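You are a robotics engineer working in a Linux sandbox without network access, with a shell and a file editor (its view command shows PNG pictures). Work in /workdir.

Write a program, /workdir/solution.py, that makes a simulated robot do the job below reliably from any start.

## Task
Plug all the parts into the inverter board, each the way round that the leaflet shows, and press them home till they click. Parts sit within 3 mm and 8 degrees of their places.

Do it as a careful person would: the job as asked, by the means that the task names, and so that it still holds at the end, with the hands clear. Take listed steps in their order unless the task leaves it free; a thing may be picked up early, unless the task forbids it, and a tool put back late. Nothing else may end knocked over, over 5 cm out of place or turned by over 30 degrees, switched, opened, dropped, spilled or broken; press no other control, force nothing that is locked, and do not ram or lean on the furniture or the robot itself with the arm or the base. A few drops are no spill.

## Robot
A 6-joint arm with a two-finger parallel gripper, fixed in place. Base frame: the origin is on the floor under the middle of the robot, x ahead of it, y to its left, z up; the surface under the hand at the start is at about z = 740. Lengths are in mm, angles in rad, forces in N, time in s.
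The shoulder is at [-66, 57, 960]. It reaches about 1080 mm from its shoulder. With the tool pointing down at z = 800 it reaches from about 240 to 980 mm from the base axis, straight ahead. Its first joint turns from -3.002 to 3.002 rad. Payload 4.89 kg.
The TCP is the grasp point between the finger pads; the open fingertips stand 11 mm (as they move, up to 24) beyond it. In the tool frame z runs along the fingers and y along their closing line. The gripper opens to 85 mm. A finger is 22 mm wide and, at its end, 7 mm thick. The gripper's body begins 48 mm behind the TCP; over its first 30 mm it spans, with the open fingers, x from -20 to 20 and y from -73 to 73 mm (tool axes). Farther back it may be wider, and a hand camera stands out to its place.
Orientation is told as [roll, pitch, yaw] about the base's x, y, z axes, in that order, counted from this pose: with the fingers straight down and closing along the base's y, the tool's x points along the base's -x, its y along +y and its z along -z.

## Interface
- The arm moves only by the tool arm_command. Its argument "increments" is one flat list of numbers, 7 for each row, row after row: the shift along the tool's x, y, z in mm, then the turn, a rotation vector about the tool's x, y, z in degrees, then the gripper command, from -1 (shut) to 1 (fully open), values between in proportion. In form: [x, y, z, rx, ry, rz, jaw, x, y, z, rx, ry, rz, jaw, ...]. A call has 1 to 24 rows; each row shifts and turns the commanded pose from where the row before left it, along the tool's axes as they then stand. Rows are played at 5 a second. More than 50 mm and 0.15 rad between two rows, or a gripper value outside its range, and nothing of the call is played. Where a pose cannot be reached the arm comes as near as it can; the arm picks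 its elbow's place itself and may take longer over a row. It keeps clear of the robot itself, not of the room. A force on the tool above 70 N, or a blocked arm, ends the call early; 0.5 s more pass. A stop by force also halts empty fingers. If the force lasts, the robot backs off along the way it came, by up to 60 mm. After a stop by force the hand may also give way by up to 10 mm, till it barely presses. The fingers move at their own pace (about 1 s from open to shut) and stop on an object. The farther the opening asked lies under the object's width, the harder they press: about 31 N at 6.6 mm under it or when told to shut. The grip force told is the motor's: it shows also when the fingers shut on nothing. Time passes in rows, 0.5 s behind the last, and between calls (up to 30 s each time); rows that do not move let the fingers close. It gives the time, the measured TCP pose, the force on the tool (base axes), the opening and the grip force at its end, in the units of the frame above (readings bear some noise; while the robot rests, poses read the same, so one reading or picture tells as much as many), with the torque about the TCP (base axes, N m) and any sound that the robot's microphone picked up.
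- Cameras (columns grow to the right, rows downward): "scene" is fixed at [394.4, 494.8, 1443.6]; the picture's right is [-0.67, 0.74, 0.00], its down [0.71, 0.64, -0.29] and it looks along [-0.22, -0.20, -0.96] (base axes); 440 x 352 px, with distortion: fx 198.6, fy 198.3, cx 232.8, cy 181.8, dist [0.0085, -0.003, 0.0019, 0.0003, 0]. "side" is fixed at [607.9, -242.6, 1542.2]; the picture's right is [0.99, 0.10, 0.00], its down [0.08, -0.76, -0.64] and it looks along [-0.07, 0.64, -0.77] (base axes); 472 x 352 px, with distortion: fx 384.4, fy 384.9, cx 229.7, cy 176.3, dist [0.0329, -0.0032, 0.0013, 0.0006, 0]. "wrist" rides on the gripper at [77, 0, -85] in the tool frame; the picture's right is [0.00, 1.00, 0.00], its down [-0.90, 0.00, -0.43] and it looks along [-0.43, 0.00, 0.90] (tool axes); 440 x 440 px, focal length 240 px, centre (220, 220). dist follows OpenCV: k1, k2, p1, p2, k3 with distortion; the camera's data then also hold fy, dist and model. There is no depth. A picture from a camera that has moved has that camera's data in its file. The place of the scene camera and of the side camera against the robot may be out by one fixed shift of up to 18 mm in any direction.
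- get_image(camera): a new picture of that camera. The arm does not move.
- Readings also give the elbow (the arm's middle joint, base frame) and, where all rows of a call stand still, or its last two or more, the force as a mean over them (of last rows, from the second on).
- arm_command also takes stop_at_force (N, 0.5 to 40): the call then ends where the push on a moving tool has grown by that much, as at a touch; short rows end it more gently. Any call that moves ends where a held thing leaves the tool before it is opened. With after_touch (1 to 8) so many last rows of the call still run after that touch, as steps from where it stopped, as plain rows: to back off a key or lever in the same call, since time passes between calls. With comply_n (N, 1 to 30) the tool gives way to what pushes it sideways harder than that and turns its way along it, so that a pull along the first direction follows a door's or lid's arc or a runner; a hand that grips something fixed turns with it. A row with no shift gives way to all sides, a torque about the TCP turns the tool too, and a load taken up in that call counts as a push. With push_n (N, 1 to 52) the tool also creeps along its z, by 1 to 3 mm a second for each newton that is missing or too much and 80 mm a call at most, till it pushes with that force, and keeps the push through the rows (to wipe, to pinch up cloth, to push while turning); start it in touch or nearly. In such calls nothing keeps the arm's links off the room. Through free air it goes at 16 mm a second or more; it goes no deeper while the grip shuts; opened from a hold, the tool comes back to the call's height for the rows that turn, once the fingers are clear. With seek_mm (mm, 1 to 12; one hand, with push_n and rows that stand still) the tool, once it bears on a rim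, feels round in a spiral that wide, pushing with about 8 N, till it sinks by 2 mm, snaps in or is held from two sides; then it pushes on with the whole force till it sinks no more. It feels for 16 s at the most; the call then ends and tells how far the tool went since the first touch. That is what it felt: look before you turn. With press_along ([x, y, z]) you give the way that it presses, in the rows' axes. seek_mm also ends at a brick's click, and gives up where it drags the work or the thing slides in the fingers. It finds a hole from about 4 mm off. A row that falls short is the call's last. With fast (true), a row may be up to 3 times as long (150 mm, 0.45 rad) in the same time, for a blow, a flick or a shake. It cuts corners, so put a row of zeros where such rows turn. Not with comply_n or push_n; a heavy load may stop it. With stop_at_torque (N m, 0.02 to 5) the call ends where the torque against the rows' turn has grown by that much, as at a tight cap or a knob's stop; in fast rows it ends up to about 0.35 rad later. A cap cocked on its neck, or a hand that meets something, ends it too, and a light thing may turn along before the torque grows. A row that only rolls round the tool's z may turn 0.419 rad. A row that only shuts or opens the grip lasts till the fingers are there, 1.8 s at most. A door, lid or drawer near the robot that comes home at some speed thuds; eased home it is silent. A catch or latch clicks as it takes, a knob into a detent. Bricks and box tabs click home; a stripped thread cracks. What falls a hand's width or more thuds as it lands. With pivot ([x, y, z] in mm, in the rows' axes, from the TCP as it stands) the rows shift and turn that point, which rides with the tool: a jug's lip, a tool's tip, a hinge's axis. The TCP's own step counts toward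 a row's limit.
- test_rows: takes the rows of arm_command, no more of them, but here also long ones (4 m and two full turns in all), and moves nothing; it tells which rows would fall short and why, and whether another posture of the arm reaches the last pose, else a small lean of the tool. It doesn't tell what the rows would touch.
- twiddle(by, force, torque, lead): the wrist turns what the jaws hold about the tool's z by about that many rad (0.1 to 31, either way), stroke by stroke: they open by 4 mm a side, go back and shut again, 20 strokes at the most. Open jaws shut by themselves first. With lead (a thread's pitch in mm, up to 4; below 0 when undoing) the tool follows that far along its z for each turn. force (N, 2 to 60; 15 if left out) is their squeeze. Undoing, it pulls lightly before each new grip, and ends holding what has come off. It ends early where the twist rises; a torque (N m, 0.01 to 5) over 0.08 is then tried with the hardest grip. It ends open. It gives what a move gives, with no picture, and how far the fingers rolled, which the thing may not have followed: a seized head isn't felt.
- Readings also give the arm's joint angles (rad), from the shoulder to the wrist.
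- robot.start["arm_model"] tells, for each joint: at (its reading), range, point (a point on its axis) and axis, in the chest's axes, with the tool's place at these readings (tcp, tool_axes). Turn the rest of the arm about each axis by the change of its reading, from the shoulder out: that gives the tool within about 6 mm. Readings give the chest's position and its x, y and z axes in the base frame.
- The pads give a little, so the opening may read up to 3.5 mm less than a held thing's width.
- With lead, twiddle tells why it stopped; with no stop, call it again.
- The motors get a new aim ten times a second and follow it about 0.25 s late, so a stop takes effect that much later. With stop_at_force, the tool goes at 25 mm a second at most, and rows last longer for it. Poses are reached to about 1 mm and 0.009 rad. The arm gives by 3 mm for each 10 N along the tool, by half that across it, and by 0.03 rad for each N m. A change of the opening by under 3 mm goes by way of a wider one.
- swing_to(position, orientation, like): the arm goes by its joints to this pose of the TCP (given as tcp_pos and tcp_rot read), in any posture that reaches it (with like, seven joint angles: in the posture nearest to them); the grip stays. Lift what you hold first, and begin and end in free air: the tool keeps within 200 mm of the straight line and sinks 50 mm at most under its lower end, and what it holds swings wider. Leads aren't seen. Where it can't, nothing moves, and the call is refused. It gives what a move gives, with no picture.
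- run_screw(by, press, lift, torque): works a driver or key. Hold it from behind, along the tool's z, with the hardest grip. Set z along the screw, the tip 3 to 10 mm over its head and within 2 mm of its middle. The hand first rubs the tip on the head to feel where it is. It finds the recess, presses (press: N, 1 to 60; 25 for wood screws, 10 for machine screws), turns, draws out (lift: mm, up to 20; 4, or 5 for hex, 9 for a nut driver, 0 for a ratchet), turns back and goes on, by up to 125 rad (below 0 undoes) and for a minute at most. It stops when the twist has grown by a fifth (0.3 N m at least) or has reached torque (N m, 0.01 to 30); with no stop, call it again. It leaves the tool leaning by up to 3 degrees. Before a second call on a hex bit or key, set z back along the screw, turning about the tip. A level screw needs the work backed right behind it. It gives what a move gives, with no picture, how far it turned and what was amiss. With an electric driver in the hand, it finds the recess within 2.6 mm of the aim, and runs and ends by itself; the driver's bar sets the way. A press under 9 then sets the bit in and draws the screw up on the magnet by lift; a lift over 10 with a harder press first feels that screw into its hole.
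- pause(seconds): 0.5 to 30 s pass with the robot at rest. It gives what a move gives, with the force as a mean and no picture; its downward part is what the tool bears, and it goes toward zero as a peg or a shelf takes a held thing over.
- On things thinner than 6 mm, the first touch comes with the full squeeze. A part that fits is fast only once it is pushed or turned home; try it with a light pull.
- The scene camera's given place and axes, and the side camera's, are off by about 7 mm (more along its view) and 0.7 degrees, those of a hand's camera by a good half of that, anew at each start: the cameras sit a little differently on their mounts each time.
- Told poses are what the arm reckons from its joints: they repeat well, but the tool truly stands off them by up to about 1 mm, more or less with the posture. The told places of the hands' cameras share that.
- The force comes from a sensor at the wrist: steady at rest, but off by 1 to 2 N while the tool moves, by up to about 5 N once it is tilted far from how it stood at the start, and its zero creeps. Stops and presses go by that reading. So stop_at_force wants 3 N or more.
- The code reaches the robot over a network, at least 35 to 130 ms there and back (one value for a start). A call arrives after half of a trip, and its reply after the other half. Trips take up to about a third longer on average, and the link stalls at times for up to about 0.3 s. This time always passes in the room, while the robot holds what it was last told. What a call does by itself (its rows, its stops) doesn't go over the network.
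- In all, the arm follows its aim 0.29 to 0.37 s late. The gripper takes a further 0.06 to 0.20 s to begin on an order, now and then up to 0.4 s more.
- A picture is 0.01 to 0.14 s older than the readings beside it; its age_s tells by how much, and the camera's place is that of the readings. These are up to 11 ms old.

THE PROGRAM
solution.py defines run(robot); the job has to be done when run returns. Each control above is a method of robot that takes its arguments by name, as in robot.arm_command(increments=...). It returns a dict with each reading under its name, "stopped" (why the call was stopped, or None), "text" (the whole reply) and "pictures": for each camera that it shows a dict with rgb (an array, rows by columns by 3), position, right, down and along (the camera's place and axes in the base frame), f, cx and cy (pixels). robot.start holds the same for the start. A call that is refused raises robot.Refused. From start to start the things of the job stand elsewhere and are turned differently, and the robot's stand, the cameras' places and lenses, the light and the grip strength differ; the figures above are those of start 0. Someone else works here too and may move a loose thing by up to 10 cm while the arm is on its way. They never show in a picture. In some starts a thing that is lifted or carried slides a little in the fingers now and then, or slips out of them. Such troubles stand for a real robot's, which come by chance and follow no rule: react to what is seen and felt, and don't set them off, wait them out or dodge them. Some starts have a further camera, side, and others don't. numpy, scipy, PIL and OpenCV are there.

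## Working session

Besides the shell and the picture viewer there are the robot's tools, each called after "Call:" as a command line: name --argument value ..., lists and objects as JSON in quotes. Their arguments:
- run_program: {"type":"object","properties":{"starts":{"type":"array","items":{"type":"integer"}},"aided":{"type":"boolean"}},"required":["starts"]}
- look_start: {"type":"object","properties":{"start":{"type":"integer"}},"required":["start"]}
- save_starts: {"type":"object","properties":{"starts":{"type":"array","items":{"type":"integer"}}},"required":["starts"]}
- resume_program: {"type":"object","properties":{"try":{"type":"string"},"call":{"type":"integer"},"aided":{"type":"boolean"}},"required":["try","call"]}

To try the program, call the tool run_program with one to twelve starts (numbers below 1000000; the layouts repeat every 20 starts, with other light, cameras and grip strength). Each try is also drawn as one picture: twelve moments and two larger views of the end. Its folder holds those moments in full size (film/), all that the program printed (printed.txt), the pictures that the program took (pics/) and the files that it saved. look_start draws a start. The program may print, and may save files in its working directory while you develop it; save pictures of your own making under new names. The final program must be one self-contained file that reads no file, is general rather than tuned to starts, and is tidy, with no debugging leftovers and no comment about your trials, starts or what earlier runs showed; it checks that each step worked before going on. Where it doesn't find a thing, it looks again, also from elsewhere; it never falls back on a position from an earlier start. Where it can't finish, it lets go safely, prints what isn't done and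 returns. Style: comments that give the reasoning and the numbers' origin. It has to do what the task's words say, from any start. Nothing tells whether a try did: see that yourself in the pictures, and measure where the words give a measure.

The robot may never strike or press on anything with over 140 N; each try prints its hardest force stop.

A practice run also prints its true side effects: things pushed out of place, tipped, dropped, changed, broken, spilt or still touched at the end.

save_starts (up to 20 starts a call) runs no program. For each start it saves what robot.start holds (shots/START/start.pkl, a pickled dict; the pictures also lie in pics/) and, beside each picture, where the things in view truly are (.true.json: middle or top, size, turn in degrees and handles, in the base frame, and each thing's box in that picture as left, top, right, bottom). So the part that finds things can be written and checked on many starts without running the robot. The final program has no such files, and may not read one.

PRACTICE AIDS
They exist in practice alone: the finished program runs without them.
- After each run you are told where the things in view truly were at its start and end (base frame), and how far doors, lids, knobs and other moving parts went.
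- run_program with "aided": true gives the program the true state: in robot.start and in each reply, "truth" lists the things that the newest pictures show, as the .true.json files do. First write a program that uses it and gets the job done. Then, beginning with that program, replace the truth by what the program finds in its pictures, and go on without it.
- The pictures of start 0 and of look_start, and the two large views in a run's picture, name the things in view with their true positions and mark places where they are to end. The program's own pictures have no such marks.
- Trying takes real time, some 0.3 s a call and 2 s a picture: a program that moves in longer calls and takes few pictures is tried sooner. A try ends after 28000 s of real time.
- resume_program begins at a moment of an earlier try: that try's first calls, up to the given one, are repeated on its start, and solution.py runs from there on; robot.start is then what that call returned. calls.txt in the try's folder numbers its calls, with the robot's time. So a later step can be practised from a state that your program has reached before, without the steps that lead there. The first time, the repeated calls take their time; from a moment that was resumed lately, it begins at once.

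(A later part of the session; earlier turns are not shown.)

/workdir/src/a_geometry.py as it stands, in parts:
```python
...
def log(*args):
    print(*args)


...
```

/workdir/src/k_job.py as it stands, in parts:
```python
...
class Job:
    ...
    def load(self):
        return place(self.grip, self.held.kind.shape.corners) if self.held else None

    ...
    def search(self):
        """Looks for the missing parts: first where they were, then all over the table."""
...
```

```bash
cd /workdir; sed -n 15,110p runs/013_start11/log.txt | cut -c1-230
```

```text
  found capacitor [-186 166 23.2] [0.00 0.01 1.00] [2.21 0.91 0.44 0.86]
  found capacitor [-429 -86.9 12.2] [0.83 0.55 0.02] [1.50 0.67 0.49 0.34]
  found relay [-53.1 136 17.3] [-0.01 0.01 1.00] [1.92 0.88 0.22 0.81]
gate driver card 51
  fit 1 [270 116 21.6] [0.02 0.03 1.00] dbt,lead,str [1.26 340 1.97]
  fit 2 [270 116 23.1] [0.02 0.05 1.00] dbt,lead,str [0.32 664 1.92]
  fit 3 [270 115 23.1] [0.01 0.04 1.00] dbt,lead,str [0.20 1057 2.03]
      #32 truth-inspected [-0.77 -0.02 -0.05] tilt 3/3
  plan seat [-24.0 58.0 41.0] 4.3 11.0 [6.0 6.0] lean [16.0 15.0]
  last look [-0.33 0.21 -0.15 0.38 -0.21 0.00] [0.82 0.91 0.47]
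  at part False [-0.50 0.27 -0.36]
  width 10.8 11.0 [-0.42 -1.84 0.40]
    held [-0.31 -0.20 -0.06 -0.29 -1.11 0.53] slid [-4.8 0.41 4.5 -0.19 -4.8 -0.02] [0.25 76.0 0.57 132 0.36] [1094 0.83 0.12]
      #42 truth-expected [-0.13 -0.11 0.29] tilt 1/0 | -result [3.3 0.28 5.9] tilt 1/5
    held [-0.36 0.10 -0.28 -0.23 -0.73 -0.21] slid [3.6 0.08 -3.9 -0.10 1.98 -0.15] [0.64 94.0 0.54 159 -0.04] [1076 0.83 0.09]
      #44 truth-expected [2.35 -0.67 5.6] tilt 4/1 | -result [2.78 -0.58 5.4] tilt 4/1
  lined up shift [-0.18 -0.11 -0.09] off [-0.97 0.75 -0.47 -0.30 0.67 -0.23] aim-tool [0.61 -0.81 0.68]
  before push [-0.39 -0.80 10.9 -0.23 0.16 -0.15]
  no stop [0.01 -3.7 15.5]
  pushed 19.0 False [1.28 0.28 -1.01 0.04 -0.30 -0.11] [-0.42 -0.71 0.30]
  before push [1.28 0.28 -1.01 0.04 -0.30 -0.11]
  no stop [-0.84 -3.1 15.0]
  pushed 30.0 False [1.54 1.61 -8.2 0.36 -0.53 -0.10] [-0.35 -0.21 1.60]
    held [0.08 0.31 -0.36 0.06 -0.28 -0.15] slid [2.40 0.09 -6.6 -0.41 7.8 0.32] [0.52 83.4 0.65 97.2 0.15] [1085 0.80 0.08]
      #50 truth-expected [2.91 -1.13 16.5] tilt 0/1 | -result [2.97 -0.81 16.1] tilt 0/1
  not in [1.15 1.85 -8.1 0.39 -0.20 -0.07]
    held [-0.41 -0.03 -0.53 0.18 0.32 -0.17] slid [4.8 -0.09 -6.5 -0.34 4.5 0.18] [0.46 141 0.55 145 0.09] [1096 0.79 0.13]
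      #52 truth-expected [3.0 -0.26 16.4] tilt 0/1 | -result [3.6 -0.29 16.1] tilt 0/1
    held [-0.25 0.14 -0.37 -0.26 1.71 -0.04] slid [1.81 -0.01 -2.70 -0.30 2.99 0.07] [0.71 162 0.65 158 -0.06] [1094 0.80 0.15]
      #54 truth-expected [3.6 -0.02 15.5] tilt 0/1 | -result [3.9 0.11 15.2] tilt 0/2
  lined up shift [-0.14 -0.14 -0.06] off [0.49 0.91 0.72 0.13 -1.76 0.08] aim-tool [-0.28 -0.62 -0.39]
  before push [0.47 -0.30 11.8 0.12 -0.11 0.17]
  no stop [-1.27 -2.55 7.9]
  pushed 19.0 False [0.96 0.21 -6.1 0.22 -0.34 0.09] [-0.77 -1.20 0.30]
    held [0.10 -0.06 0.11 0.16 0.31 -0.38] slid [2.73 -0.11 -3.1 -0.20 1.52 -0.15] [0.68 117 0.67 103 -0.02] [1058 0.80 0.11]
      #58 truth-expected [3.8 -0.41 15.4] tilt 1/1 | -result [3.7 -0.47 15.5] tilt 1/2
  not in [1.15 0.82 -6.5 0.30 -0.66 0.43]
    held [-0.21 0.10 -0.10 -0.14 0.02 -0.19] slid [4.5 0.14 -6.9 -0.22 1.50 -0.19] [0.58 169 0.53 170 -0.05] [1073 0.81 0.16]
      #60 truth-expected [3.6 -0.62 15.5] tilt 1/2 | -result [3.8 -0.52 15.5] tilt 1/2
    held [0.11 -0.03 0.05 0.13 0.05 -0.12] slid [2.26 -0.13 -2.90 -0.08 3.9 0.07] [0.60 182 0.52 165 -0.09] [1074 0.83 0.17]
      #62 truth-expected [4.2 -0.60 15.4] tilt 2/2 | -result [4.1 -0.62 15.4] tilt 2/2
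  lined up shift [-0.17 -0.03 -0.16] off [0.73 0.80 0.66 0.02 -0.25 0.23] aim-tool [-0.28 -0.78 -0.53]
  before push [-0.50 -0.10 11.4 -0.08 -0.21 0.32]
  no stop [-0.85 -1.41 8.3]
  pushed 19.0 False [-0.13 0.28 -6.7 0.03 -0.27 -0.22] [-0.42 -0.43 1.40]
    held [0.24 -0.03 0.25 -0.06 0.63 0.08] slid [2.81 -0.05 -6.6 -0.03 0.95 -0.01] [0.62 101 0.52 113 -0.09] [1041 0.83 0.10]
      #66 truth-expected [4.1 -0.20 16.1] tilt 2/2 | -result [3.8 -0.23 16.2] tilt 2/2
  not in [0.52 1.12 -7.2 0.10 -0.90 -0.45]
    held [-0.16 -0.02 -0.18 0.12 -0.06 -0.06] slid [4.0 -0.08 -6.5 -0.18 6.7 0.17] [0.58 157 0.55 169 -0.01] [1078 0.78 0.15]
      #68 truth-expected [3.7 -0.26 15.7] tilt 2/2 | -result [3.9 -0.28 15.6] tilt 2/2
gate driver card: the gate driver card would not go in; looking again.
    held [-0.03 -0.12 -0.10 0.39 -0.66 0.19] slid [1.35 -0.16 -5.7 0.26 -2.16 0.25] [0.58 133 0.58 131 -0.01] [1104 0.80 0.12]
      #71 truth-expected [4.9 -0.15 16.1] tilt 3/2 | -result [4.9 -0.27 16.0] tilt 3/2
    held [-0.04 -0.03 -0.04 0.04 -0.21 0.18] slid [2.51 -0.03 -2.61 -0.38 3.7 0.23] [0.62 140 0.58 140 -0.04] [1112 0.79 0.13]
      #73 truth-expected [4.7 -0.36 16.0] tilt 2/2 | -result [4.7 -0.39 16.0] tilt 2/2
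  lined up shift [-0.63 0.79 0.09] off [0.46 -0.36 -0.72 0.47 0.30 -0.58] aim-tool [0.04 -0.06 0.67]
  before push [0.65 -0.50 11.3 -0.13 0.14 -0.01]
  no stop [-1.27 -0.71 0.30]
  pushed 5.0 False [0.80 -0.78 -4.8 -0.13 0.14 -0.01] [-0.92 -0.78 0.20]
    held [0.12 0.00 0.29 0.05 0.23 0.11] slid [3.5 -0.02 -3.2 -0.36 10.6 0.38] [0.55 71.7 0.55 93.2 0.01] [1082 0.80 0.07]
      #77 truth-expected [3.7 -0.16 15.4] tilt 2/2 | -result [3.5 -0.15 15.7] tilt 2/2
  not in [1.00 0.01 -5.4 0.07 -0.08 -0.17]
    held [-0.13 -0.03 -0.02 0.01 0.00 0.12] slid [2.15 -0.02 -2.82 -0.40 8.3 0.30] [0.60 136 0.59 133 -0.01] [1120 0.80 0.12]
      #79 truth-expected [3.9 -0.59 16.0] tilt 2/2 | -result [4.0 -0.63 16.0] tilt 2/2
    held [-0.06 0.03 0.03 -0.07 0.03 -0.01] slid [3.1 -0.09 -5.0 -0.40 9.0 0.47] [0.63 135 0.59 110 -0.06] [1116 0.77 0.12]
      #81 truth-expected [4.1 -0.70 15.9] tilt 2/2 | -result [4.2 -0.67 15.9] tilt 2/2
  lined up shift [-0.49 0.94 0.14] off [0.90 -0.32 -0.74 0.05 -0.12 -0.29] aim-tool [-0.36 -0.55 0.51]
  before push [0.19 -0.49 10.5 -0.08 -0.12 -0.22]
  no stop [-0.49 -0.64 0.40]
  pushed 5.0 False [0.33 -0.63 -4.8 -0.08 -0.12 -0.22] [-0.70 -0.71 0.40]
    held [0.07 0.05 0.04 -0.01 0.40 -0.11] slid [3.1 0.19 -0.45 -0.42 6.4 0.02] [0.60 91.2 0.63 86.9 0.02] [1083 0.80 0.08]
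      #85 truth-expected [4.0 -0.22 16.1] tilt 2/2 | -result [4.0 -0.17 16.1] tilt 2/2
  not in [0.50 -0.14 -5.0 -0.01 -0.52 -0.19]
gate driver card 179
  fit 1 [194 117 17.9] [-0.16 0.15 0.98] dbt,lead,str [1.84 20.7 1.77]
  fit 2 [200 116 22.4] [0.02 0.05 1.00] dbt,lead,str [0.31 440 2.03]
  fit 3 [200 115 22.9] [-0.00 0.05 1.00] dbt,lead,str [0.24 895 2.06]
      #97 truth-inspected [-0.84 -0.82 0.09] tilt 3/3
  plan seat [-24.0 58.0 41.0] 4.3 11.0 [6.0 6.0] lean [3.0 0.00]
  last look [-0.01 0.03 -0.23 -0.14 -0.34 0.01] [0.86 0.86 0.30]
  at part False [-0.41 -0.69 0.30]
  width 10.8 11.0 [-0.64 1.48 0.10]
    held [0.21 -0.14 0.29 -0.00 1.39 0.39] slid [0.26 -0.03 2.88 0.07 9.2 0.15] [0.59 0.10 0.51 68.4 -0.03] [1393 0.77 0.00]
      #106 truth-expected [-0.68 -0.90 -0.69] tilt 1/0 | -result [-0.47 -0.76 -0.40] tilt 1/1
    held [0.06 -0.10 0.24 0.23 0.63 0.17] slid [1.78 -0.35 -2.89 -0.00 1.35 -0.03] [0.57 88.9 0.52 110 -0.04] [1408 0.85 0.06]
      #108 truth-expected [-0.68 -0.13 0.00] tilt 1/1 | -result [-0.62 -0.04 0.24] tilt 1/1
  lined up shift [-0.08 -0.24 0.07] off [0.98 0.45 -0.42 0.22 0.47 -0.23] aim-tool [-0.95 -0.00 0.12]
  before push [-0.19 -0.16 10.8 0.28 0.00 -0.17]
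  no stop [1.14 -4.5 16.2]
  pushed 19.0 True [0.51 -0.31 -1.62 0.28 -0.17 -0.17] [0.07 0.50 0.40]
gate driver card 222
  fit 1 [-200 115 22.0] [0.00 0.07 1.00] dbt,lead,str [1.13 365 2.06]
  fit 2 [-200 114 22.8] [-0.00 0.05 1.00] dbt,lead,str [0.24 604 1.96]
  fit 3 [-200 114 22.8] [0.00 0.04 1.00] dbt,lead,str [0.20 1000 2.06]
      #122 truth-inspected [-0.41 -0.01 0.12] tilt 3/3
  plan seat [26.0 58.0 41.0] 4.2 11.0 [6.0 6.0] lean [15.0 15.0]
```

```bash
cd /workdir; cat src/e_pictures.py; cat src/a2_paints.py
```

```text
# ======================================================================================
# Pictures of the wrist camera
# ======================================================================================


class Calibration:
    """The board's pose in the base's frame, and how the wrist camera differs from what is told."""

    def __init__(self):
        self.board, self.mount_error, self.gain = pose(), pose(), np.ones(3, np.float32)


class View:
    """A picture and the place it was taken from, in the board's frame."""

    def __init__(self, picture, opening, calibration):
        axes = np.array([picture["right"], picture["down"], picture["along"]]).T
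        self.told = pose(Rotation.from_matrix(axes).as_matrix(), picture["position"])
        self.picture, self.rgb, self.f = picture, picture["rgb"], picture["f"]
        self.centre = np.array([picture["cx"], picture["cy"]]) - 0.5  # pixels count from their middles
        self.size = np.array(self.rgb.shape[1::-1])
        self.opening, self.calibration = opening, calibration
        self.settle()

    def settle(self):
        """Takes up the calibration as it now stands."""
        told = inverse(self.calibration.board) @ self.told
        camera = told @ self.calibration.mount_error
        self.tool, self.eye, self.axes = told @ inverse(MOUNT), camera[:3, 3], camera[:3, :3].T
        vars(self).pop("bench", None)
        self.hand = np.zeros(self.rgb.shape[:2], np.uint8)
        hand = hand_balls(round(self.opening))
        local = self.local(place(self.tool, hand[:, :3]))
        for (x, y, depth), radius in zip(local, hand[:, 3]):
            if depth > radius + 12:
                middle = np.round(self.centre + self.f * np.array([x, y]) / depth).astype(int)
                cv2.circle(self.hand, middle.tolist(), int(self.f * (radius + 2.5) / depth), 1, -1)

    def local(self, points):
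        return (points - self.eye) @ self.axes.T

    def project(self, points):
        local = self.local(points)
        return self.centre + self.f * local[..., :2] / np.maximum(local[..., 2:], 1)

    def pixel_rate(self, points):
        """How the pixels of points move as the points do."""
        local = self.local(points)
        slant = (local[:, :2] / local[:, 2:])[:, :, None]
        return self.f / local[:, 2, None, None] * (self.axes[None, :2] - slant * self.axes[2])

    def shows(self, points, past_hand=True):
        """Which points lie in the picture (and, with past_hand, clear of the hand)."""
        pixels = np.round(self.project(points)).astype(int)
        inside = (self.local(points)[:, 2] > 30) & ((pixels > 4) & (pixels < self.size - 5)).all(1)
        if past_hand:
            inside[inside] = self.hand[pixels[inside, 1], pixels[inside, 0]] == 0
        return inside

    def scale_at(self, point):
        """Pixels per mm."""
        return self.f / max(self.local(point)[2], 30)

    def tones(self):
        return to_tones(self.rgb)

    def plain_tones(self):
        """Without thin bright lines, such as the print round the sockets."""
        return to_tones(cv2.morphologyEx(self.rgb, cv2.MORPH_OPEN, np.ones((3, 3), np.uint8)))

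    def likeness(self):
        balanced = self.rgb.astype(np.float32) * self.calibration.gain
        return (likeness_to_paints(cv2.GaussianBlur(balanced, (0, 0), 0.6)) * 255).astype(np.uint8)

    def draw(self, placed, low, nearness, paints):
        """Draws placed shapes into maps of the nearest solid's 1 / depth and of its paints.

        The maps cover a window of the picture whose corner is the pixel low.
        """
        for shape, T in placed:
            R, origin = self.axes @ T[:3, :3], self.local(T[:3, 3])
            for solid, own_paints in zip(shape.solids, shape.solid_paints):
                corners, first, last = solid.corners @ R.T + origin, np.zeros(2, int), nearness.shape[::-1]
                if corners[:, 2].min() > 1:
                    pixels = self.centre - low + self.f * corners[:, :2] / corners[:, 2:]
                    first, last = np.clip([pixels.min(0), pixels.max(0) + 1], 0, last).astype(int)
                normals = solid.normals @ R.T
                offsets = solid.offsets + normals @ origin
                if corners[:, 2].max() < 1 or (first >= last).any() or offsets.min() > 0:
                    continue
                # On each face's plane 1 / depth is linear in the pixel. A ray is inside the solid
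                # behind all the faces that look at the eye, and before all the others.
                x, y = (np.float32(np.arange(first[k], last[k]) + low[k] - self.centre[k]) / self.f
                        for k in (0, 1))
                a, b, c = np.float32(normals.T / (offsets + 1e-9))[:, :, None, None]
                planes = (a * x + c) + b * y[:, None]
                enter, window = planes[offsets < 0].min(0), np.s_[first[1]:last[1], first[0]:last[0]]
                hit = enter > np.maximum(planes[offsets >= 0].max(0), nearness[window])
                nearness[window][hit], paints[window][hit] = enter[hit], own_paints

    def bench(self):
        """The maps of the bare bench. What lies on the ground is never hidden by it."""
        nearness, paints = np.zeros(self.hand.shape, np.float32), np.zeros(self.hand.shape, np.int32)
        self.draw(GROUND_SHAPES, np.zeros(2, int), nearness, paints)
        nearness[:] = 0
        self.draw(FIXTURES, np.zeros(2, int), nearness, paints)
        return nearness, paints


def to_tones(rgb):
    return cv2.GaussianBlur(rgb.astype(np.float32), (0, 0), 0.6)


def steps_in(profiles, apart_by):
    """The steps in colour along profiles, and their size against the grain, which grows with the light."""
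    step = np.linalg.norm(profiles[:, apart_by:] - profiles[:, :-apart_by], axis=2)
    light = (profiles[:, apart_by:] + profiles[:, :-apart_by]).mean(2) / 2
    return step, step / (0.6 * np.sqrt(light + 8))


def sample(image, pixels, border=cv2.BORDER_REPLICATE):
    """Bilinear look-up of an image at an array (rows, columns, 2) of pixel positions."""
    return cv2.remap(image, pixels.astype(np.float32), None, cv2.INTER_LINEAR, borderMode=border)


class Evidence:
    """What a view says for and against each paint, where the known things don't account for it.

    It covers a window round a point, or the whole picture. It says nothing of what a known thing
    or the hand would hide, nor where a thing of any colour shows, such as the leaflet with its
    pictures of parts. With held, the hand is behind the point instead.
    """

    def __init__(self, view, things, point=None, radius=60, held=False):
        self.view = view
        low, high, scale = np.zeros(2, int), view.size, view.f / view.eye[2]
        if point is not None:
            scale = view.scale_at(point)
            low = np.clip(view.project(point) - 1.4 * radius * scale, 0, view.size - 3).astype(int)
            high = np.clip(view.project(point) + 1.4 * radius * scale, low + 3, view.size).astype(int)
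        window = np.s_[low[1]:high[1], low[0]:high[0]]
        self.low, self.size = low, high - low
        nearness, paints = (bench[window].copy() for bench in view.bench)
        view.draw(things, low, nearness, paints)
        blind = (paints == 1 << PAINT["any"]) | (view.hand[window] > 0)
        paints[view.hand[window] > 0] |= 1 << PAINT["black"] | 1 << PAINT["grey"]
        # The known things may be out by a millimetre or so, and their edges are blurred.
        blur = np.ones((2 * round(0.8 + scale) + 1,) * 2, np.uint8)
        self.likeness = view.likeness[:, window[0], window[1]]
        explained = np.full(paints.shape, 40, np.uint8)  # what fits nothing counts a little against all
        for index in range(len(PAINTS)):
            expected = cv2.dilate((paints >> index & 1).astype(np.uint8), blur)
            explained = np.maximum(explained, self.likeness[index] * expected)
        # How deep into the scene each pixel sees.
        self.depth = 1 / np.maximum(cv2.dilate(nearness, blur), 1e-4) + 2
        self.depth[blind & (not held)] = self.depth[[0, -1]] = self.depth[:, [0, -1]] = 0
        self.open = self.depth > 0
        self.gain = (self.likeness.astype(np.float32) - explained) * (self.open / np.float32(255))
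        self.gain[PAINT["any"]] = 0

    def look_up(self, shape, poses, spacing):
        """For each pose and point of the shape's skin: index into the maps, and area seen (px)."""
        skin, seen = shape.skin(spacing)
        view = self.view
        axes = (view.axes @ poses[:, :3, :3]).astype(np.float32)
        origins = view.local(poses[:, :3, 3]).astype(np.float32)
        local = axes @ skin[:, :3].T + origins[:, :, None]
        scale = np.float32(view.f) / np.maximum(local[:, 2], 20)
        offset = view.centre - self.low + 0.5
        column = np.clip(local[:, 0] * scale + np.float32(offset[0]), 0, self.size[0] - 1).astype(int)
        row = np.clip(local[:, 1] * scale + np.float32(offset[1]), 0, self.size[1] - 1).astype(int)
        pixel = row * self.size[0] + column
        toward = unit(-np.einsum("nji,nj->ni", axes, origins) - shape.middle).astype(np.float32)
        area = np.maximum(toward @ skin[:, 3:6].T, 0) * seen[(toward @ DIRECTIONS.T).argmax(1)]
        area *= skin[:, 6] * scale * scale * (np.maximum(local[:, 2], 20) < self.depth.ravel()[pixel])
        return skin[:, 7].astype(int) * self.depth.size + pixel, area

    def score(self, shape, poses, spacing):
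        """For each pose: the pixels that speak for it, less those that speak against it."""
        index, area = self.look_up(shape, poses, spacing)
        return (self.gain.ravel()[index] * area).sum(1)

    def tally(self, shape, T):
        """Pixels of the shape at T that are in sight, that fit their paint, and their score."""
        index, area = self.look_up(shape, T[None], 2.0)
        area = area * (index < PAINT["any"] * self.depth.size)
        return np.array([area.sum(), (area * self.likeness.ravel()[index]).sum() / 255,
                         (area * self.gain.ravel()[index]).sum()])

    def marks_met(self, kind, T):
        """Pixels of a part's marks that stand out from the face they are on, less those that don't."""
        skin, _ = kind.shape.skin(1.2)
        index, area = (a[0] for a in self.look_up(kind.shape, T[None], 1.2))
        row, column = np.divmod(index % self.depth.size, self.size[0])
        colours = np.log(self.view.tones[row + self.low[1], column + self.low[0]] + 12)
        toward = unit(place(inverse(T), self.view.eye) - kind.shape.middle)
        total = 0.0
        for normal in (*np.eye(3), *-np.eye(3)):
            face = (area > 0) & (skin[:, 3:6] @ normal > 0.7)
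            plain, marked = face & (skin[:, 7] == PAINT[kind.paint]), face & kind.marked
            if normal @ toward > 0.2 and plain.sum() > 20:
                # The faintest mark, a blurred wire hole, is 0.8 off in these logarithms; grain 0.1.
                contrast = np.linalg.norm(colours[marked] - np.median(colours[plain], axis=0), axis=1)
                total += area[marked] @ np.clip((contrast - 0.4) / 0.25, -1, 1)
        return total

    def shows(self, points):
        column, row = np.clip(np.round(self.view.project(points)) - self.low, 0, self.size - 1).astype(int).T
        return self.view.shows(points, past_hand=False) & (self.view.local(points)[:, 2] < self.depth[row, column])


def visible_edges(view, shape, T, shows):
    """The edge points of a shape at T that a view shows: places, directions, lengths stood for."""
    e = shape.edges
    eye = place(inverse(T), view.eye)
    ray = unit(eye - e[:, :3])
    front1, front2 = (e[:, 6:9] * ray).sum(1), (e[:, 9:12] * ray).sum(1)
    outline = (front1 > 0) != (front2 > 0)
    # A crease beside a face seen almost edge-on merges with that face's other edge.
    crease = (np.minimum(front1, front2) > 0.15) & (e[:, 13] == 0)
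    e, ray, outline = (a[outline | crease] for a in (e, ray, outline))
    # A rounded edge is seen where the line of sight grazes it; a rounded crease at its middle.
    both = e[:, 6:9] + e[:, 9:12]
    graze = unit(np.cross(e[:, 3:6], ray))
    graze *= np.sign((graze * both).sum(1))[:, None]
    bulge = np.where(outline[:, None], graze, unit(both))
    inward = both / (1 + (e[:, 6:9] * e[:, 9:12]).sum(1))[:, None]
    points = place(T, e[:, :3] + e[:, 12:13] * (bulge - inward))
    seen = shows(points) & ~shape.hides(e[:, :3] + 0.25 * bulge + 0.3 * ray, eye)
    return points[seen], e[seen, 3:6] @ T[:3, :3].T, e[seen, 14]


def find_edges(view, tones, points, directions, reach):
    """Looks across each predicted edge, up to reach pixels, for the step in colour.

    Returns how a shift of each point moves its edge in the picture (px per mm), how far off
    the step lies (px), and how clear it is (0 to 1).
    """
    pixels, rate = view.project(points), view.pixel_rate(points)
    along = unit(np.einsum("nij,nj->ni", rate, directions))
    across = along[:, ::-1] * [1, -1]
    offsets = np.arange(-reach - 1, reach + 1.01, 0.5)
    line = pixels[:, None] + offsets[:, None] * across[:, None]
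    profile = sum(sample(tones, line + s * along[:, None]) for s in (-1.2, 0, 1.2)) / 3
    step, size = steps_in(profile, 2)
    size, offsets = size[:, 1:-1], offsets[2:-2]
    peak = (step[:, 1:-1] >= step[:, :-2]) & (step[:, 1:-1] > step[:, 2:])
    clear = size ** 2 / (size ** 2 + 1)
    merit = peak * clear * size ** 0.25 * np.exp(-0.5 * (offsets / (0.75 * reach)) ** 2)
    best, rows = merit.argmax(1), np.arange(len(points))
    left, top, right = (step[rows, best + k] for k in range(3))
    fraction = 0.5 * (left - right) / np.minimum(left - 2 * top + right, -1e-6)
    off = offsets[best] + 0.5 * np.clip(fraction, -0.5, 0.5)
    return np.einsum("ni,nij->nj", across, rate), off, (peak * clear)[rows, best]

# ======================================================================================
# Paints
# ======================================================================================

# Hue and its leeway (degrees), range of saturation and range of brightness of each paint, as
# measured in pictures that are balanced so that the grey mat reads 150, 150, 150.
PAINTS = {
    "mat": (0, 180, (0, 0.04), (70, 225)),
    "table": (141, 10, (0.1, 0.18), (75, 230)),
    "pcb": (141, 9, (0.15, 0.7), (45, 170)),
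    "black": (0, 180, (0, 0.1), (0, 90)),
    "grey": (0, 180, (0, 0.08), (25, 190)),
    "white": (0, 180, (0, 0.13), (90, 500)),
    "metal": (0, 180, (0, 0.2), (65, 500)),
    "navy": (-137, 20, (0.13, 0.6), (22, 170)),
    "blue": (-144, 5, (0.38, 0.72), (55, 270)),
    "yellow": (50, 7, (0.42, 0.85), (90, 330)),
    "gold": (49, 9, (0.35, 0.85), (50, 260)),
    "copper": (38, 9, (0.45, 0.85), (45, 200)),
    "orange": (22, 4, (0.43, 0.8), (65, 320)),
    "green": (123, 5, (0.29, 0.62), (40, 220)),
    "purple": (-92, 13, (0.18, 0.75), (28, 140)),
    "red": (0, 6, (0.32, 0.95), (30, 150)),
}
# "any" is for print, holes and other patches that are of no one colour.
PAINT = {name: index for index, name in enumerate([*PAINTS, "any"])}


def likeness_to_paints(rgb):
    """For each paint, how well each pixel fits it, from 0 to 1. Grain is about 2.5 levels."""
    red, green, blue = cv2.split(rgb)
    value = np.maximum(np.maximum(red, green), blue)
    chroma, hue = cv2.cartToPolar(red - (green + blue) / 2, 0.866 * (green - blue), angleInDegrees=True)
    maps = np.zeros((len(PAINT), *value.shape), np.float32)
    for index, (middle, leeway, saturation, brightness) in enumerate(PAINTS.values()):
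        off_hue = np.maximum(np.abs((hue - middle + 180) % 360 - 180) - leeway, 0) * (np.pi / 180)
        off_chroma = chroma - np.clip(chroma, saturation[0] * value, saturation[1] * value)
        off_value = value - np.clip(value, *brightness)
        maps[index] = np.exp(-0.5 * ((off_hue * chroma / (2 + 0.05 * chroma)) ** 2 +
                                     (off_chroma / (1.5 + 0.025 * value)) ** 2 +
                                     (off_value / (3 + 0.1 * value)) ** 2))
    return maps
```

```bash
cd /workdir; cat > heldstat.py <<'EOF'
import re,glob,numpy as np
for f in sorted(glob.glob('runs/013_start*/log.txt')):
    kind=None;n=0;bad=[]
    for l in open(f):
        m=re.match(r'^([a-z ]+) \d+$',l)
        if m: kind=m.group(1)
        m=re.search(r'#(\d+) truth-expected \[(.*?)\] tilt (\S+)( \| -result \[(.*?)\] tilt (\S+))?',l)
        if m:
            e=np.array(m.group(2).split(),float); r=np.array(m.group(5).split(),float) if m.group(5) else None; n+=1
            if np.linalg.norm(e)>2.5 or r is None or np.linalg.norm(r)>2.5: bad.append(f"{kind[:5]}#{m.group(1)} e{np.linalg.norm(e):.1f}({m.group(3)}) r{np.linalg.norm(r) if r is not None else -1:.1f}({m.group(6)})")
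    print(f.split('/')[1],n,'; '.join(bad))
EOF
python3 heldstat.py
```

```text
013_start1 39 capac#215 e2.2(1/0) r2.6(1/2)
013_start10 34 
013_start11 45 gate #42 e0.3(1/0) r6.8(1/5); gate #44 e6.1(4/1) r6.1(4/1); gate #50 e16.8(0/1) r16.4(0/1); gate #52 e16.7(0/1) r16.5(0/1); gate #54 e15.9(0/1) r15.7(0/2); gate #58 e15.9(1/1) r15.9(1/2); gate #60 e15.9(1/2) r16.0(1/2); gate #62 e16.0(2/2) r15.9(2/2); gate #66 e16.6(2/2) r16.6(2/2); gate #68 e16.1(2/2) r16.1(2/2); gate #71 e16.8(3/2) r16.7(3/2); gate #73 e16.7(2/2) r16.7(2/2); gate #77 e15.8(2/2) r16.1(2/2); gate #79 e16.5(2/2) r16.5(2/2); gate #81 e16.4(2/2) r16.5(2/2); gate #85 e16.6(2/2) r16.6(2/2); contr#550 e2.5(4/0) r3.2(4/1); contr#552 e3.4(4/1) r3.1(4/1)
013_start12 32 capac#140 e2.5(1/1) r3.0(1/1); capac#165 e1.5(1/1) r2.6(1/2); ring #342 e2.5(0/1) r2.2(0/1); relay#390 e2.1(1/1) r2.7(1/1); fuse#414 e2.7(1/0) r2.0(1/1); orang#512 e2.7(0/0) r3.0(0/3); orang#514 e2.9(3/1) r3.3(3/1)
013_start13 33 gate #42 e4.5(3/0) r2.2(3/3); gate #91 e3.1(1/0) r3.0(1/0); gate #93 e3.4(1/1) r3.1(1/1); relay#397 e4.1(1/0) r1.4(1/1); fuse#422 e2.7(2/0) r1.1(2/2)
013_start15 30 
013_start17 32 gate #43 e2.6(1/0) r1.7(1/1); gate #68 e2.9(0/0) r2.4(0/1); gate #92 e3.1(1/0) r2.8(1/1); gate #94 e3.1(1/1) r2.8(1/1); gate #117 e2.6(0/0) r2.8(0/1); gate #119 e2.8(1/1) r2.2(1/1); contr#325 e2.6(1/0) r2.3(1/1); relay#350 e3.4(3/0) r1.3(3/4)
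013_start2 32 
013_start3 46 capac#159 e11.8(0/1) r2.3(0/4); capac#161 e2.4(0/4) r2.5(0/4); capac#163 e3.0(4/1) r3.0(4/1); capac#166 e11.0(1/1) r0.9(1/5); orang#579 e1.2(0/0) r4.0(0/4); orang#581 e3.8(5/1) r4.3(5/1); orang#586 e4.2(1/1) r4.0(1/1); orang#588 e4.3(1/1) r4.3(1/1); orang#590 e5.2(1/1) r5.4(1/1); orang#595 e5.1(2/2) r4.9(2/2)
013_start4 34 curre#251 e0.9(0/0) r2.9(0/19); curre#254 e2.9(71/90) r1.7(71/93)
013_start5 33 ring #235 e3.0(90/90) r3.5(90/90); fuse#358 e2.2(0/1) r2.6(0/1)
013_start7 33 
```

```bash
cd /workdir; cat > calls.py <<'EOF'
import pickle,sys,numpy as np
np.set_printoptions(suppress=True,precision=1,linewidth=200)
EP,c=pickle.load(open(f'runs/{sys.argv[1]}/ep.pkl','rb'))
a,b=map(int,sys.argv[2:4])
for e in EP:
    if e[0]=='call' and a<=e[1]<=b:
        k,r=e[2],e[3]; inc=np.reshape(k['increments'],(-1,7))
        print(e[1],len(inc),'sum',inc[:,:6].sum(0),'jaw %.2f'%inc[-1,6],{x:y for x,y in k.items() if x not in('increments','press_along')},'t',r['t'],'pos',r['tcp_pos'],'F',r['ft_force'],'w',r['gripper_width'],r['grasp_force'],(r['stopped'] or '')[:int(sys.argv[4]) if len(sys.argv)>4 else 60],r.get('heard'))
EOF
python3 calls.py 013_start11 38 58; python3 calls.py 013_start11 108 113; grep -h -A1 "no stop" runs/013*/log.txt | grep -v '^--' | paste - - | cut -c1-140 | head -70
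```

```text
38 8 sum [-8.1 -0.4 29.3  0.   0.  -0. ] jaw -0.46 {'stop_at_force': 5.0} t 96.5 pos [956.7, 222.8, 799.7] F [-1.4, 0.1, 0.5] w 22.9 0.0  None
39 1 sum [-0.  0.  0. -0.  0.  0.] jaw -0.93 {} t 98.1 pos [956.5, 222.6, 799.6] F [-1.6, -1.0, 0.4] w 10.8 14.1  None
40 5 sum [  4.8  -0.9 -17.3   0.    0.   -0. ] jaw -0.93 {} t 99.9 pos [957.1, 222.7, 817.7] F [-0.8, 0.1, -0.3] w 10.5 14.0  None
41 14 sum [-265.    59.9 -141.7   -2.6   -0.6   -1.4] jaw -0.93 {} t 103.6 pos [707.1, 388.2, 884.0] F [-1.0, -0.2, 0.2] w 10.5 14.2  None
43 9 sum [-10.2  -0.1  34.8   0.2   4.8  -0. ] jaw -0.93 {'stop_at_force': 5.0} t 106.4 pos [707.2, 388.4, 847.5] F [-1.3, -0.7, 0.5] w 10.5 14.3  None
45 3 sum [ 0.1  0.6 -0.1  0.2  0.7  0.2] jaw -0.93 {} t 108.1 pos [706.6, 387.5, 847.3] F [-1.1, 0.0, 0.6] w 10.5 14.1  None
46 15 sum [-7.5  0.2 20.1 -0.   0.   0. ] jaw -0.93 {'stop_at_force': 19.0} t 111.9 pos [708.1, 387.2, 834.6] F [-2.6, -2.6, 15.5] w 10.5 13.3  None
47 1 sum [ 3.8 -0.8 -7.6  0.1  0.3  0.1] jaw -0.93 {} t 112.9 pos [708.1, 387.2, 835.4] F [-0.8, -0.2, 0.3] w 10.5 14.3  None
48 10 sum [-5.   0.1 13.1  0.   0.  -0. ] jaw -0.93 {'stop_at_force': 30.0} t 115.7 pos [708.9, 387.6, 828.4] F [-2.8, -1.6, 15.0] w 10.5 13.0  None
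49 1 sum [ 3.  -0.9 -7.2  0.2  0.3  0.1] jaw -0.93 {} t 116.7 pos [708.9, 387.9, 828.2] F [-0.4, 0.1, 1.6] w 10.5 12.6  None
51 15 sum [  8.   -0.3 -20.6   0.    0.    0. ] jaw -0.93 {'stop_at_force': 7.0} t 120.8 pos [709.3, 387.4, 851.1] F [-1.3, -0.4, 0.1] w 10.5 13.3  None
53 2 sum [-1.8  0.7  3.3 -0.4 -0.6  0.1] jaw -0.93 {'stop_at_force': 5.0} t 122.2 pos [708.3, 387.3, 847.6] F [-0.8, -0.4, 0.4] w 10.5 12.5  None
55 3 sum [ 0.9  0.5  0.9  0.3 -1.7  0. ] jaw -0.93 {} t 123.9 pos [708.9, 385.9, 847.2] F [-1.2, 0.3, 0.1] w 10.5 12.4  None
56 15 sum [-7.2  0.3 21.2  0.   0.   0. ] jaw -0.93 {'stop_at_force': 19.0} t 127.7 pos [709.5, 386.2, 828.5] F [-2.7, -0.9, 7.9] w 10.5 12.8  None
57 1 sum [ 1.9 -0.6 -3.9  0.2  0.4 -0.1] jaw -0.93 {} t 128.7 pos [709.4, 386.0, 829.3] F [-1.4, -0.3, 0.3] w 10.5 12.5  None
109 3 sum [ 0.9 -0.3 -0.4 -0.2 -0.6 -0.2] jaw -0.93 {} t 210.2 pos [707.3, 386.8, 843.9] F [0.4, 1.0, -0.3] w 10.5 15.0  None
110 15 sum [ 0.8 -0.1 21.4  0.  -0.   0. ] jaw -0.93 {'stop_at_force': 19.0} t 214.0 pos [707.6, 386.4, 831.6] F [-2.4, -4.0, 16.2] w 10.8 15.3  snap
111 1 sum [-1.  -0.3 -8.8 -0.2 -0.2  0.1] jaw -0.93 {} t 215.0 pos [707.6, 386.3, 831.5] F [0.4, 0.3, 0.4] w 10.8 14.8  None
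112 1 sum [ 0.  0.  0. -0. -0. -0.] jaw -0.46 {} t 216.4 pos [707.6, 386.3, 831.5] F [0.3, 0.7, 0.0] w 22.9 0.0  None
113 6 sum [ -1.   0. -27.  -0.   0.  -0.] jaw -0.46 {} t 218.4 pos [707.2, 386.2, 858.8] F [0.1, 0.7, -0.5] w 22.9 0.0  None
  no stop [-0.22 0.20 17.0]	  pushed 19.0 True [0.39 0.39 -1.11 0.30 0.33 0.02] [0.71 1.98 -1.50]
  no stop [0.01 -3.7 15.5]	  pushed 19.0 False [1.28 0.28 -1.01 0.04 -0.30 -0.11] [-0.42 -0.71 0.30]
  no stop [-0.84 -3.1 15.0]	  pushed 30.0 False [1.54 1.61 -8.2 0.36 -0.53 -0.10] [-0.35 -0.21 1.60]
  no stop [-1.27 -2.55 7.9]	  pushed 19.0 False [0.96 0.21 -6.1 0.22 -0.34 0.09] [-0.77 -1.20 0.30]
  no stop [-0.85 -1.41 8.3]	  pushed 19.0 False [-0.13 0.28 -6.7 0.03 -0.27 -0.22] [-0.42 -0.43 1.40]
  no stop [-1.27 -0.71 0.30]	  pushed 5.0 False [0.80 -0.78 -4.8 -0.13 0.14 -0.01] [-0.92 -0.78 0.20]
  no stop [-0.49 -0.64 0.40]	  pushed 5.0 False [0.33 -0.63 -4.8 -0.08 -0.12 -0.22] [-0.70 -0.71 0.40]
  no stop [1.14 -4.5 16.2]	  pushed 19.0 True [0.51 -0.31 -1.62 0.28 -0.17 -0.17] [0.07 0.50 0.40]
  no stop [-3.1 -2.55 16.2]	  pushed 19.0 True [-0.30 -0.59 -3.0 -0.02 0.13 -0.07] [-1.49 1.20 0.50]
  no stop [-2.75 -2.48 15.2]	  pushed 19.0 True [-0.19 -0.72 -2.65 -0.13 0.20 -0.00] [-1.07 1.48 -2.30]
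  no stop [-2.11 -3.7 14.4]	  pushed 19.0 True [-0.19 -0.60 -4.1 -0.04 0.19 -0.09] [-0.64 1.62 -0.50]
  no stop [-4.0 -2.27 17.1]	  pushed 19.0 True [-0.53 0.26 -2.23 0.74 -0.02 0.06] [-2.63 4.3 -0.80]
  no stop [-2.18 -3.7 16.8]	  pushed 19.0 True [-0.29 0.15 -2.61 0.09 -0.11 -0.01] [-0.92 -0.78 -0.10]
  no stop [-3.9 4.2 17.1]	  pushed 19.0 True [-0.16 -0.29 -1.76 1.23 -0.29 -0.01] [-3.1 4.2 -1.40]
  no stop [-3.6 4.6 17.1]	  pushed 19.0 True [-0.34 0.40 -2.65 1.47 -0.27 -0.05] [-3.5 3.9 -0.50]
  no stop [-4.8 -0.43 17.3]	  pushed 19.0 True [-0.64 0.37 -0.13 0.12 -0.29 -0.29] [1.41 2.83 -2.70]
  no stop [-1.17 -3.8 16.9]	  pushed 19.0 True [0.38 -0.33 -4.0 -0.06 0.21 -0.08] [0.50 0.40 -2.30]
  no stop [-6.3 -2.21 18.0]	  pushed 19.0 False [-0.66 0.34 -4.9 0.51 0.55 -0.12] [-2.40 -0.10 2.00]
  no stop [0.22 -1.20 16.7]	  pushed 19.0 True [0.49 -0.36 -3.7 0.48 -0.54 -0.32] [2.20 1.30 0.20]
  no stop [-0.97 -2.80 15.9]	  pushed 19.0 True [0.81 0.46 -4.7 0.22 0.25 0.00] [0.40 0.00 0.40]
  no stop [0.23 -2.20 16.0]	  pushed 19.0 True [0.13 0.55 -4.9 0.27 0.38 -0.36] [0.70 -0.50 3.00]
  no stop [0.82 -2.10 12.8]	  pushed 19.0 True [1.05 -0.40 -5.2 -0.11 -0.39 0.27] [2.20 -0.30 0.60]
  no stop [0.03 -4.8 14.8]	  pushed 19.0 True [0.96 0.25 -4.5 -0.25 0.00 0.34] [2.00 -2.80 -0.20]
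  no stop [0.72 5.7 16.9]	  pushed 19.0 True [-0.34 1.19 1.34 1.26 -0.16 -0.09] [0.92 5.7 16.7]
  no stop [-0.30 -2.31 17.9]	  pushed 19.0 True [0.15 0.60 -3.8 0.28 0.17 0.07] [0.90 0.20 2.00]
  no stop [-1.60 -1.31 16.5]	  pushed 19.0 True [0.41 0.77 -2.92 0.51 -0.03 0.07] [0.10 -0.80 0.30]
  no stop [-0.70 -2.71 17.5]	  pushed 19.0 True [0.44 1.17 -2.45 0.08 -0.24 0.10] [0.40 -3.4 1.20]
```

```bash
cd /workdir; cat > t.py <<'EOF'
import pickle,sys,glob,numpy as np
np.set_printoptions(suppress=True,precision=2,linewidth=200)
for f in sorted(glob.glob('runs/013_start*/ep.pkl')):
    EP,c=pickle.load(open(f,'rb')); C=[e for e in EP if e[0]=='call']; G=[];K=[]
    for a,b in zip(C,C[1:]):
        inc=np.reshape(a[2]['increments'],(-1,7)); r=a[3]
        if len(inc)==1 and np.abs(inc[0,:6]).max()<1e-3 and r['grasp_force']>3: G.append('%.0f:%.0f'%(r['gripper_width'],r['grasp_force']))
        if a[2].get('stop_at_force',0)>=19 and not r['stopped']:
            K.append(np.linalg.norm(np.reshape(b[2]['increments'],(-1,7))[0,:3])/max(r['ft_force'][2],1))
    print(f[5:16],' '.join(G[:16]),np.array(K))
EOF
python3 t.py; python3 calls.py 013_start3 150 175 200
```

```text
013_start1/ 11:33 11:34 10:33 11:33 30:33 30:28 30:33 30:33 30:32 30:32 30:26 30:33 30:33 51:32 51:32 38:42 [0.61]
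013_start10 11:18 11:19 11:18 10:18 30:19 30:18 30:18 30:18 30:18 30:19 30:23 38:24 10:18 26:24 29:24 29:24 []
013_start11 11:14 11:15 11:15 11:14 10:14 29:22 29:22 30:22 30:22 30:22 30:22 38:22 16:22 16:21 16:23 16:22 [0.55 0.52 0.56 0.51 0.55 0.48 0.55 0.46 0.51 0.47 0.46 0.43 0.58]
013_start12 11:32 11:28 11:29 10:27 30:41 30:41 30:42 30:42 30:42 30:42 30:42 30:42 38:42 38:42 38:42 11:32 []
013_start13 11:35 11:36 10:33 11:36 30:35 30:36 30:34 30:44 30:44 38:44 38:44 38:44 38:44 38:44 11:33 26:44 []
013_start15 11:14 11:16 11:14 11:15 30:23 30:23 30:23 30:22 30:22 38:18 38:18 38:18 11:16 26:22 29:23 17:16 []
013_start17 11:24 11:23 11:22 10:23 30:29 30:32 30:32 30:26 30:32 30:32 38:32 11:21 26:33 29:32 29:32 17:24 []
013_start2/ 11:29 11:30 11:26 11:28 30:40 30:40 30:40 30:40 30:40 38:40 10:25 27:40 29:40 29:40 31:40 30:40 []
013_start3/ 11:15 10:15 11:14 11:15 29:19 30:20 30:20 30:19 30:20 38:20 38:16 10:14 29:19 29:19 29:19 29:20 [0.42 0.32 0.43 0.41 0.35 0.43 0.43]
013_start4/ 11:28 11:28 11:27 11:27 30:37 30:37 30:36 30:36 30:37 30:37 30:37 38:30 11:25 26:37 26:37 29:37 [0.63]
013_start5/ 11:19 11:18 11:20 10:19 30:19 30:18 30:19 30:24 38:19 38:19 11:18 26:23 29:23 29:23 29:23 29:23 [0.35 0.5  0.46]
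013_start7/ 11:31 11:26 10:28 10:33 30:44 30:44 30:44 30:44 30:44 38:44 16:44 11:30 26:44 29:44 29:44 29:44 []
150 5 sum [-11.1   0.9 -11.5  -0.   -0.   -0. ] jaw -0.48 {} t 303.1 pos [767.5, -73.7, 789.5] F [1.4, -0.2, -0.1] w 29.2 19.0  None
151 24 sum [  61.8   29.2 -103.    18.7  -22.1  154.1] jaw -0.48 {} t 308.8 pos [614.9, -126.4, 862.8] F [0.2, 0.8, 0.3] w 29.2 19.9  None
152 16 sum [-32.8 -47.9 -69.9 -19.1  -5.2  90.8] jaw -0.48 {} t 312.7 pos [523.4, -158.1, 875.1] F [-0.4, 1.0, 0.7] w 29.2 20.2  None
154 10 sum [-28.8   0.5  29.4   0.5  -0.6  -0.8] jaw -0.48 {'stop_at_force': 5.0} t 315.7 pos [524.1, -158.7, 834.3] F [-1.1, 0.8, 1.0] w 29.2 19.9  None
156 3 sum [ 0.1  0.5 -0.3  0.9 -0.1 -1.3] jaw -0.48 {} t 317.2 pos [524.4, -158.9, 834.2] F [-0.7, 0.5, 1.0] w 29.2 18.7  None
157 14 sum [-14.   -0.1  14.4   0.    0.   -0. ] jaw -0.48 {'stop_at_force': 19.0} t 320.8 pos [523.8, -159.4, 819.6] F [-2.2, 6.3, 18.0] w 29.6 19.1  None
158 1 sum [ 4.  -0.2 -4.1  0.2  0.6  0.2] jaw -0.48 {} t 321.8 pos [523.8, -159.3, 819.7] F [-0.1, 2.4, 2.0] w 29.6 19.6  None
160 6 sum [ 5.1  0.  -5.1 -0.   0.   0. ] jaw -0.48 {'stop_at_force': 7.0} t 323.9 pos [524.1, -159.6, 826.6] F [-0.9, 1.0, 0.7] w 29.6 19.6  None
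162 2 sum [-2.5  1.2  1.6  3.  -4.  -3.8] jaw -0.48 {'stop_at_force': 5.0} t 325.3 pos [524.3, -161.2, 823.6] F [-0.5, 1.0, 0.6] w 29.6 19.8  None
164 3 sum [ 0.3 -0.4 -0.5 -0.3 -0.2  0.4] jaw -0.48 {} t 326.9 pos [524.1, -160.3, 824.7] F [-0.8, 0.7, 0.3] w 29.6 19.5  None
165 14 sum [-13.1  -0.2  15.3  -0.    0.   -0. ] jaw -0.48 {'stop_at_force': 19.0} t 330.5 pos [523.4, -160.4, 810.9] F [-0.7, 0.3, 2.4] w 29.6 19.2 stopped in row 14: the force on the tool changed by as much as was asked; the commanded pose now lies on the row's line, as far along as the tool got None
167 5 sum [ 3.8  0.  -4.4 -0.   0.  -0. ] jaw -0.48 {'stop_at_force': 7.0} t 332.4 pos [523.3, -160.4, 816.6] F [-0.6, 1.1, 0.3] w 29.6 19.5  None
169 3 sum [ 0. -0.  0.  0. -0.  0.] jaw -0.48 {} t 334.0 pos [523.3, -160.4, 816.6] F [-0.5, 1.0, 0.4] w 29.6 19.5  None
170 15 sum [ 247.8 -151.7  180.8   -0.4    0.4    0. ] jaw -0.48 {} t 338.9 pos [749.5, 95.9, 828.1] F [-0.5, 1.3, 0.7] w 29.6 18.9  None
172 10 sum [-28.5  -0.9  32.7   0.6  -0.1  -0.3] jaw -0.48 {'stop_at_force': 5.0} t 341.8 pos [749.1, 95.6, 785.0] F [-0.6, 0.7, 0.7] w 29.2 19.0  None
173 13 sum [-11.8  -0.2  13.6  -0.   -0.   -0. ] jaw -0.48 {'stop_at_force': 4.0} t 344.7 pos [749.3, 95.9, 773.0] F [-0.1, 0.8, 1.6] w 29.6 19.6 stopped in row 11: the force on the tool changed by as much as was asked; the commanded pose now lies on the row's line, as far along as the tool got None
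174 1 sum [ 0. -0.  0. -0.  0.  0.] jaw -0.02 {} t 345.9 pos [749.3, 95.9, 773.0] F [-0.2, 0.8, 1.0] w 41.6 0.1  None
175 10 sum [ 37.6   0.  -43.1   0.   -0.    0. ] jaw -0.02 {} t 348.6 pos [748.6, 96.4, 830.4] F [-0.3, 0.9, 0.4] w 41.6 0.1  None
```

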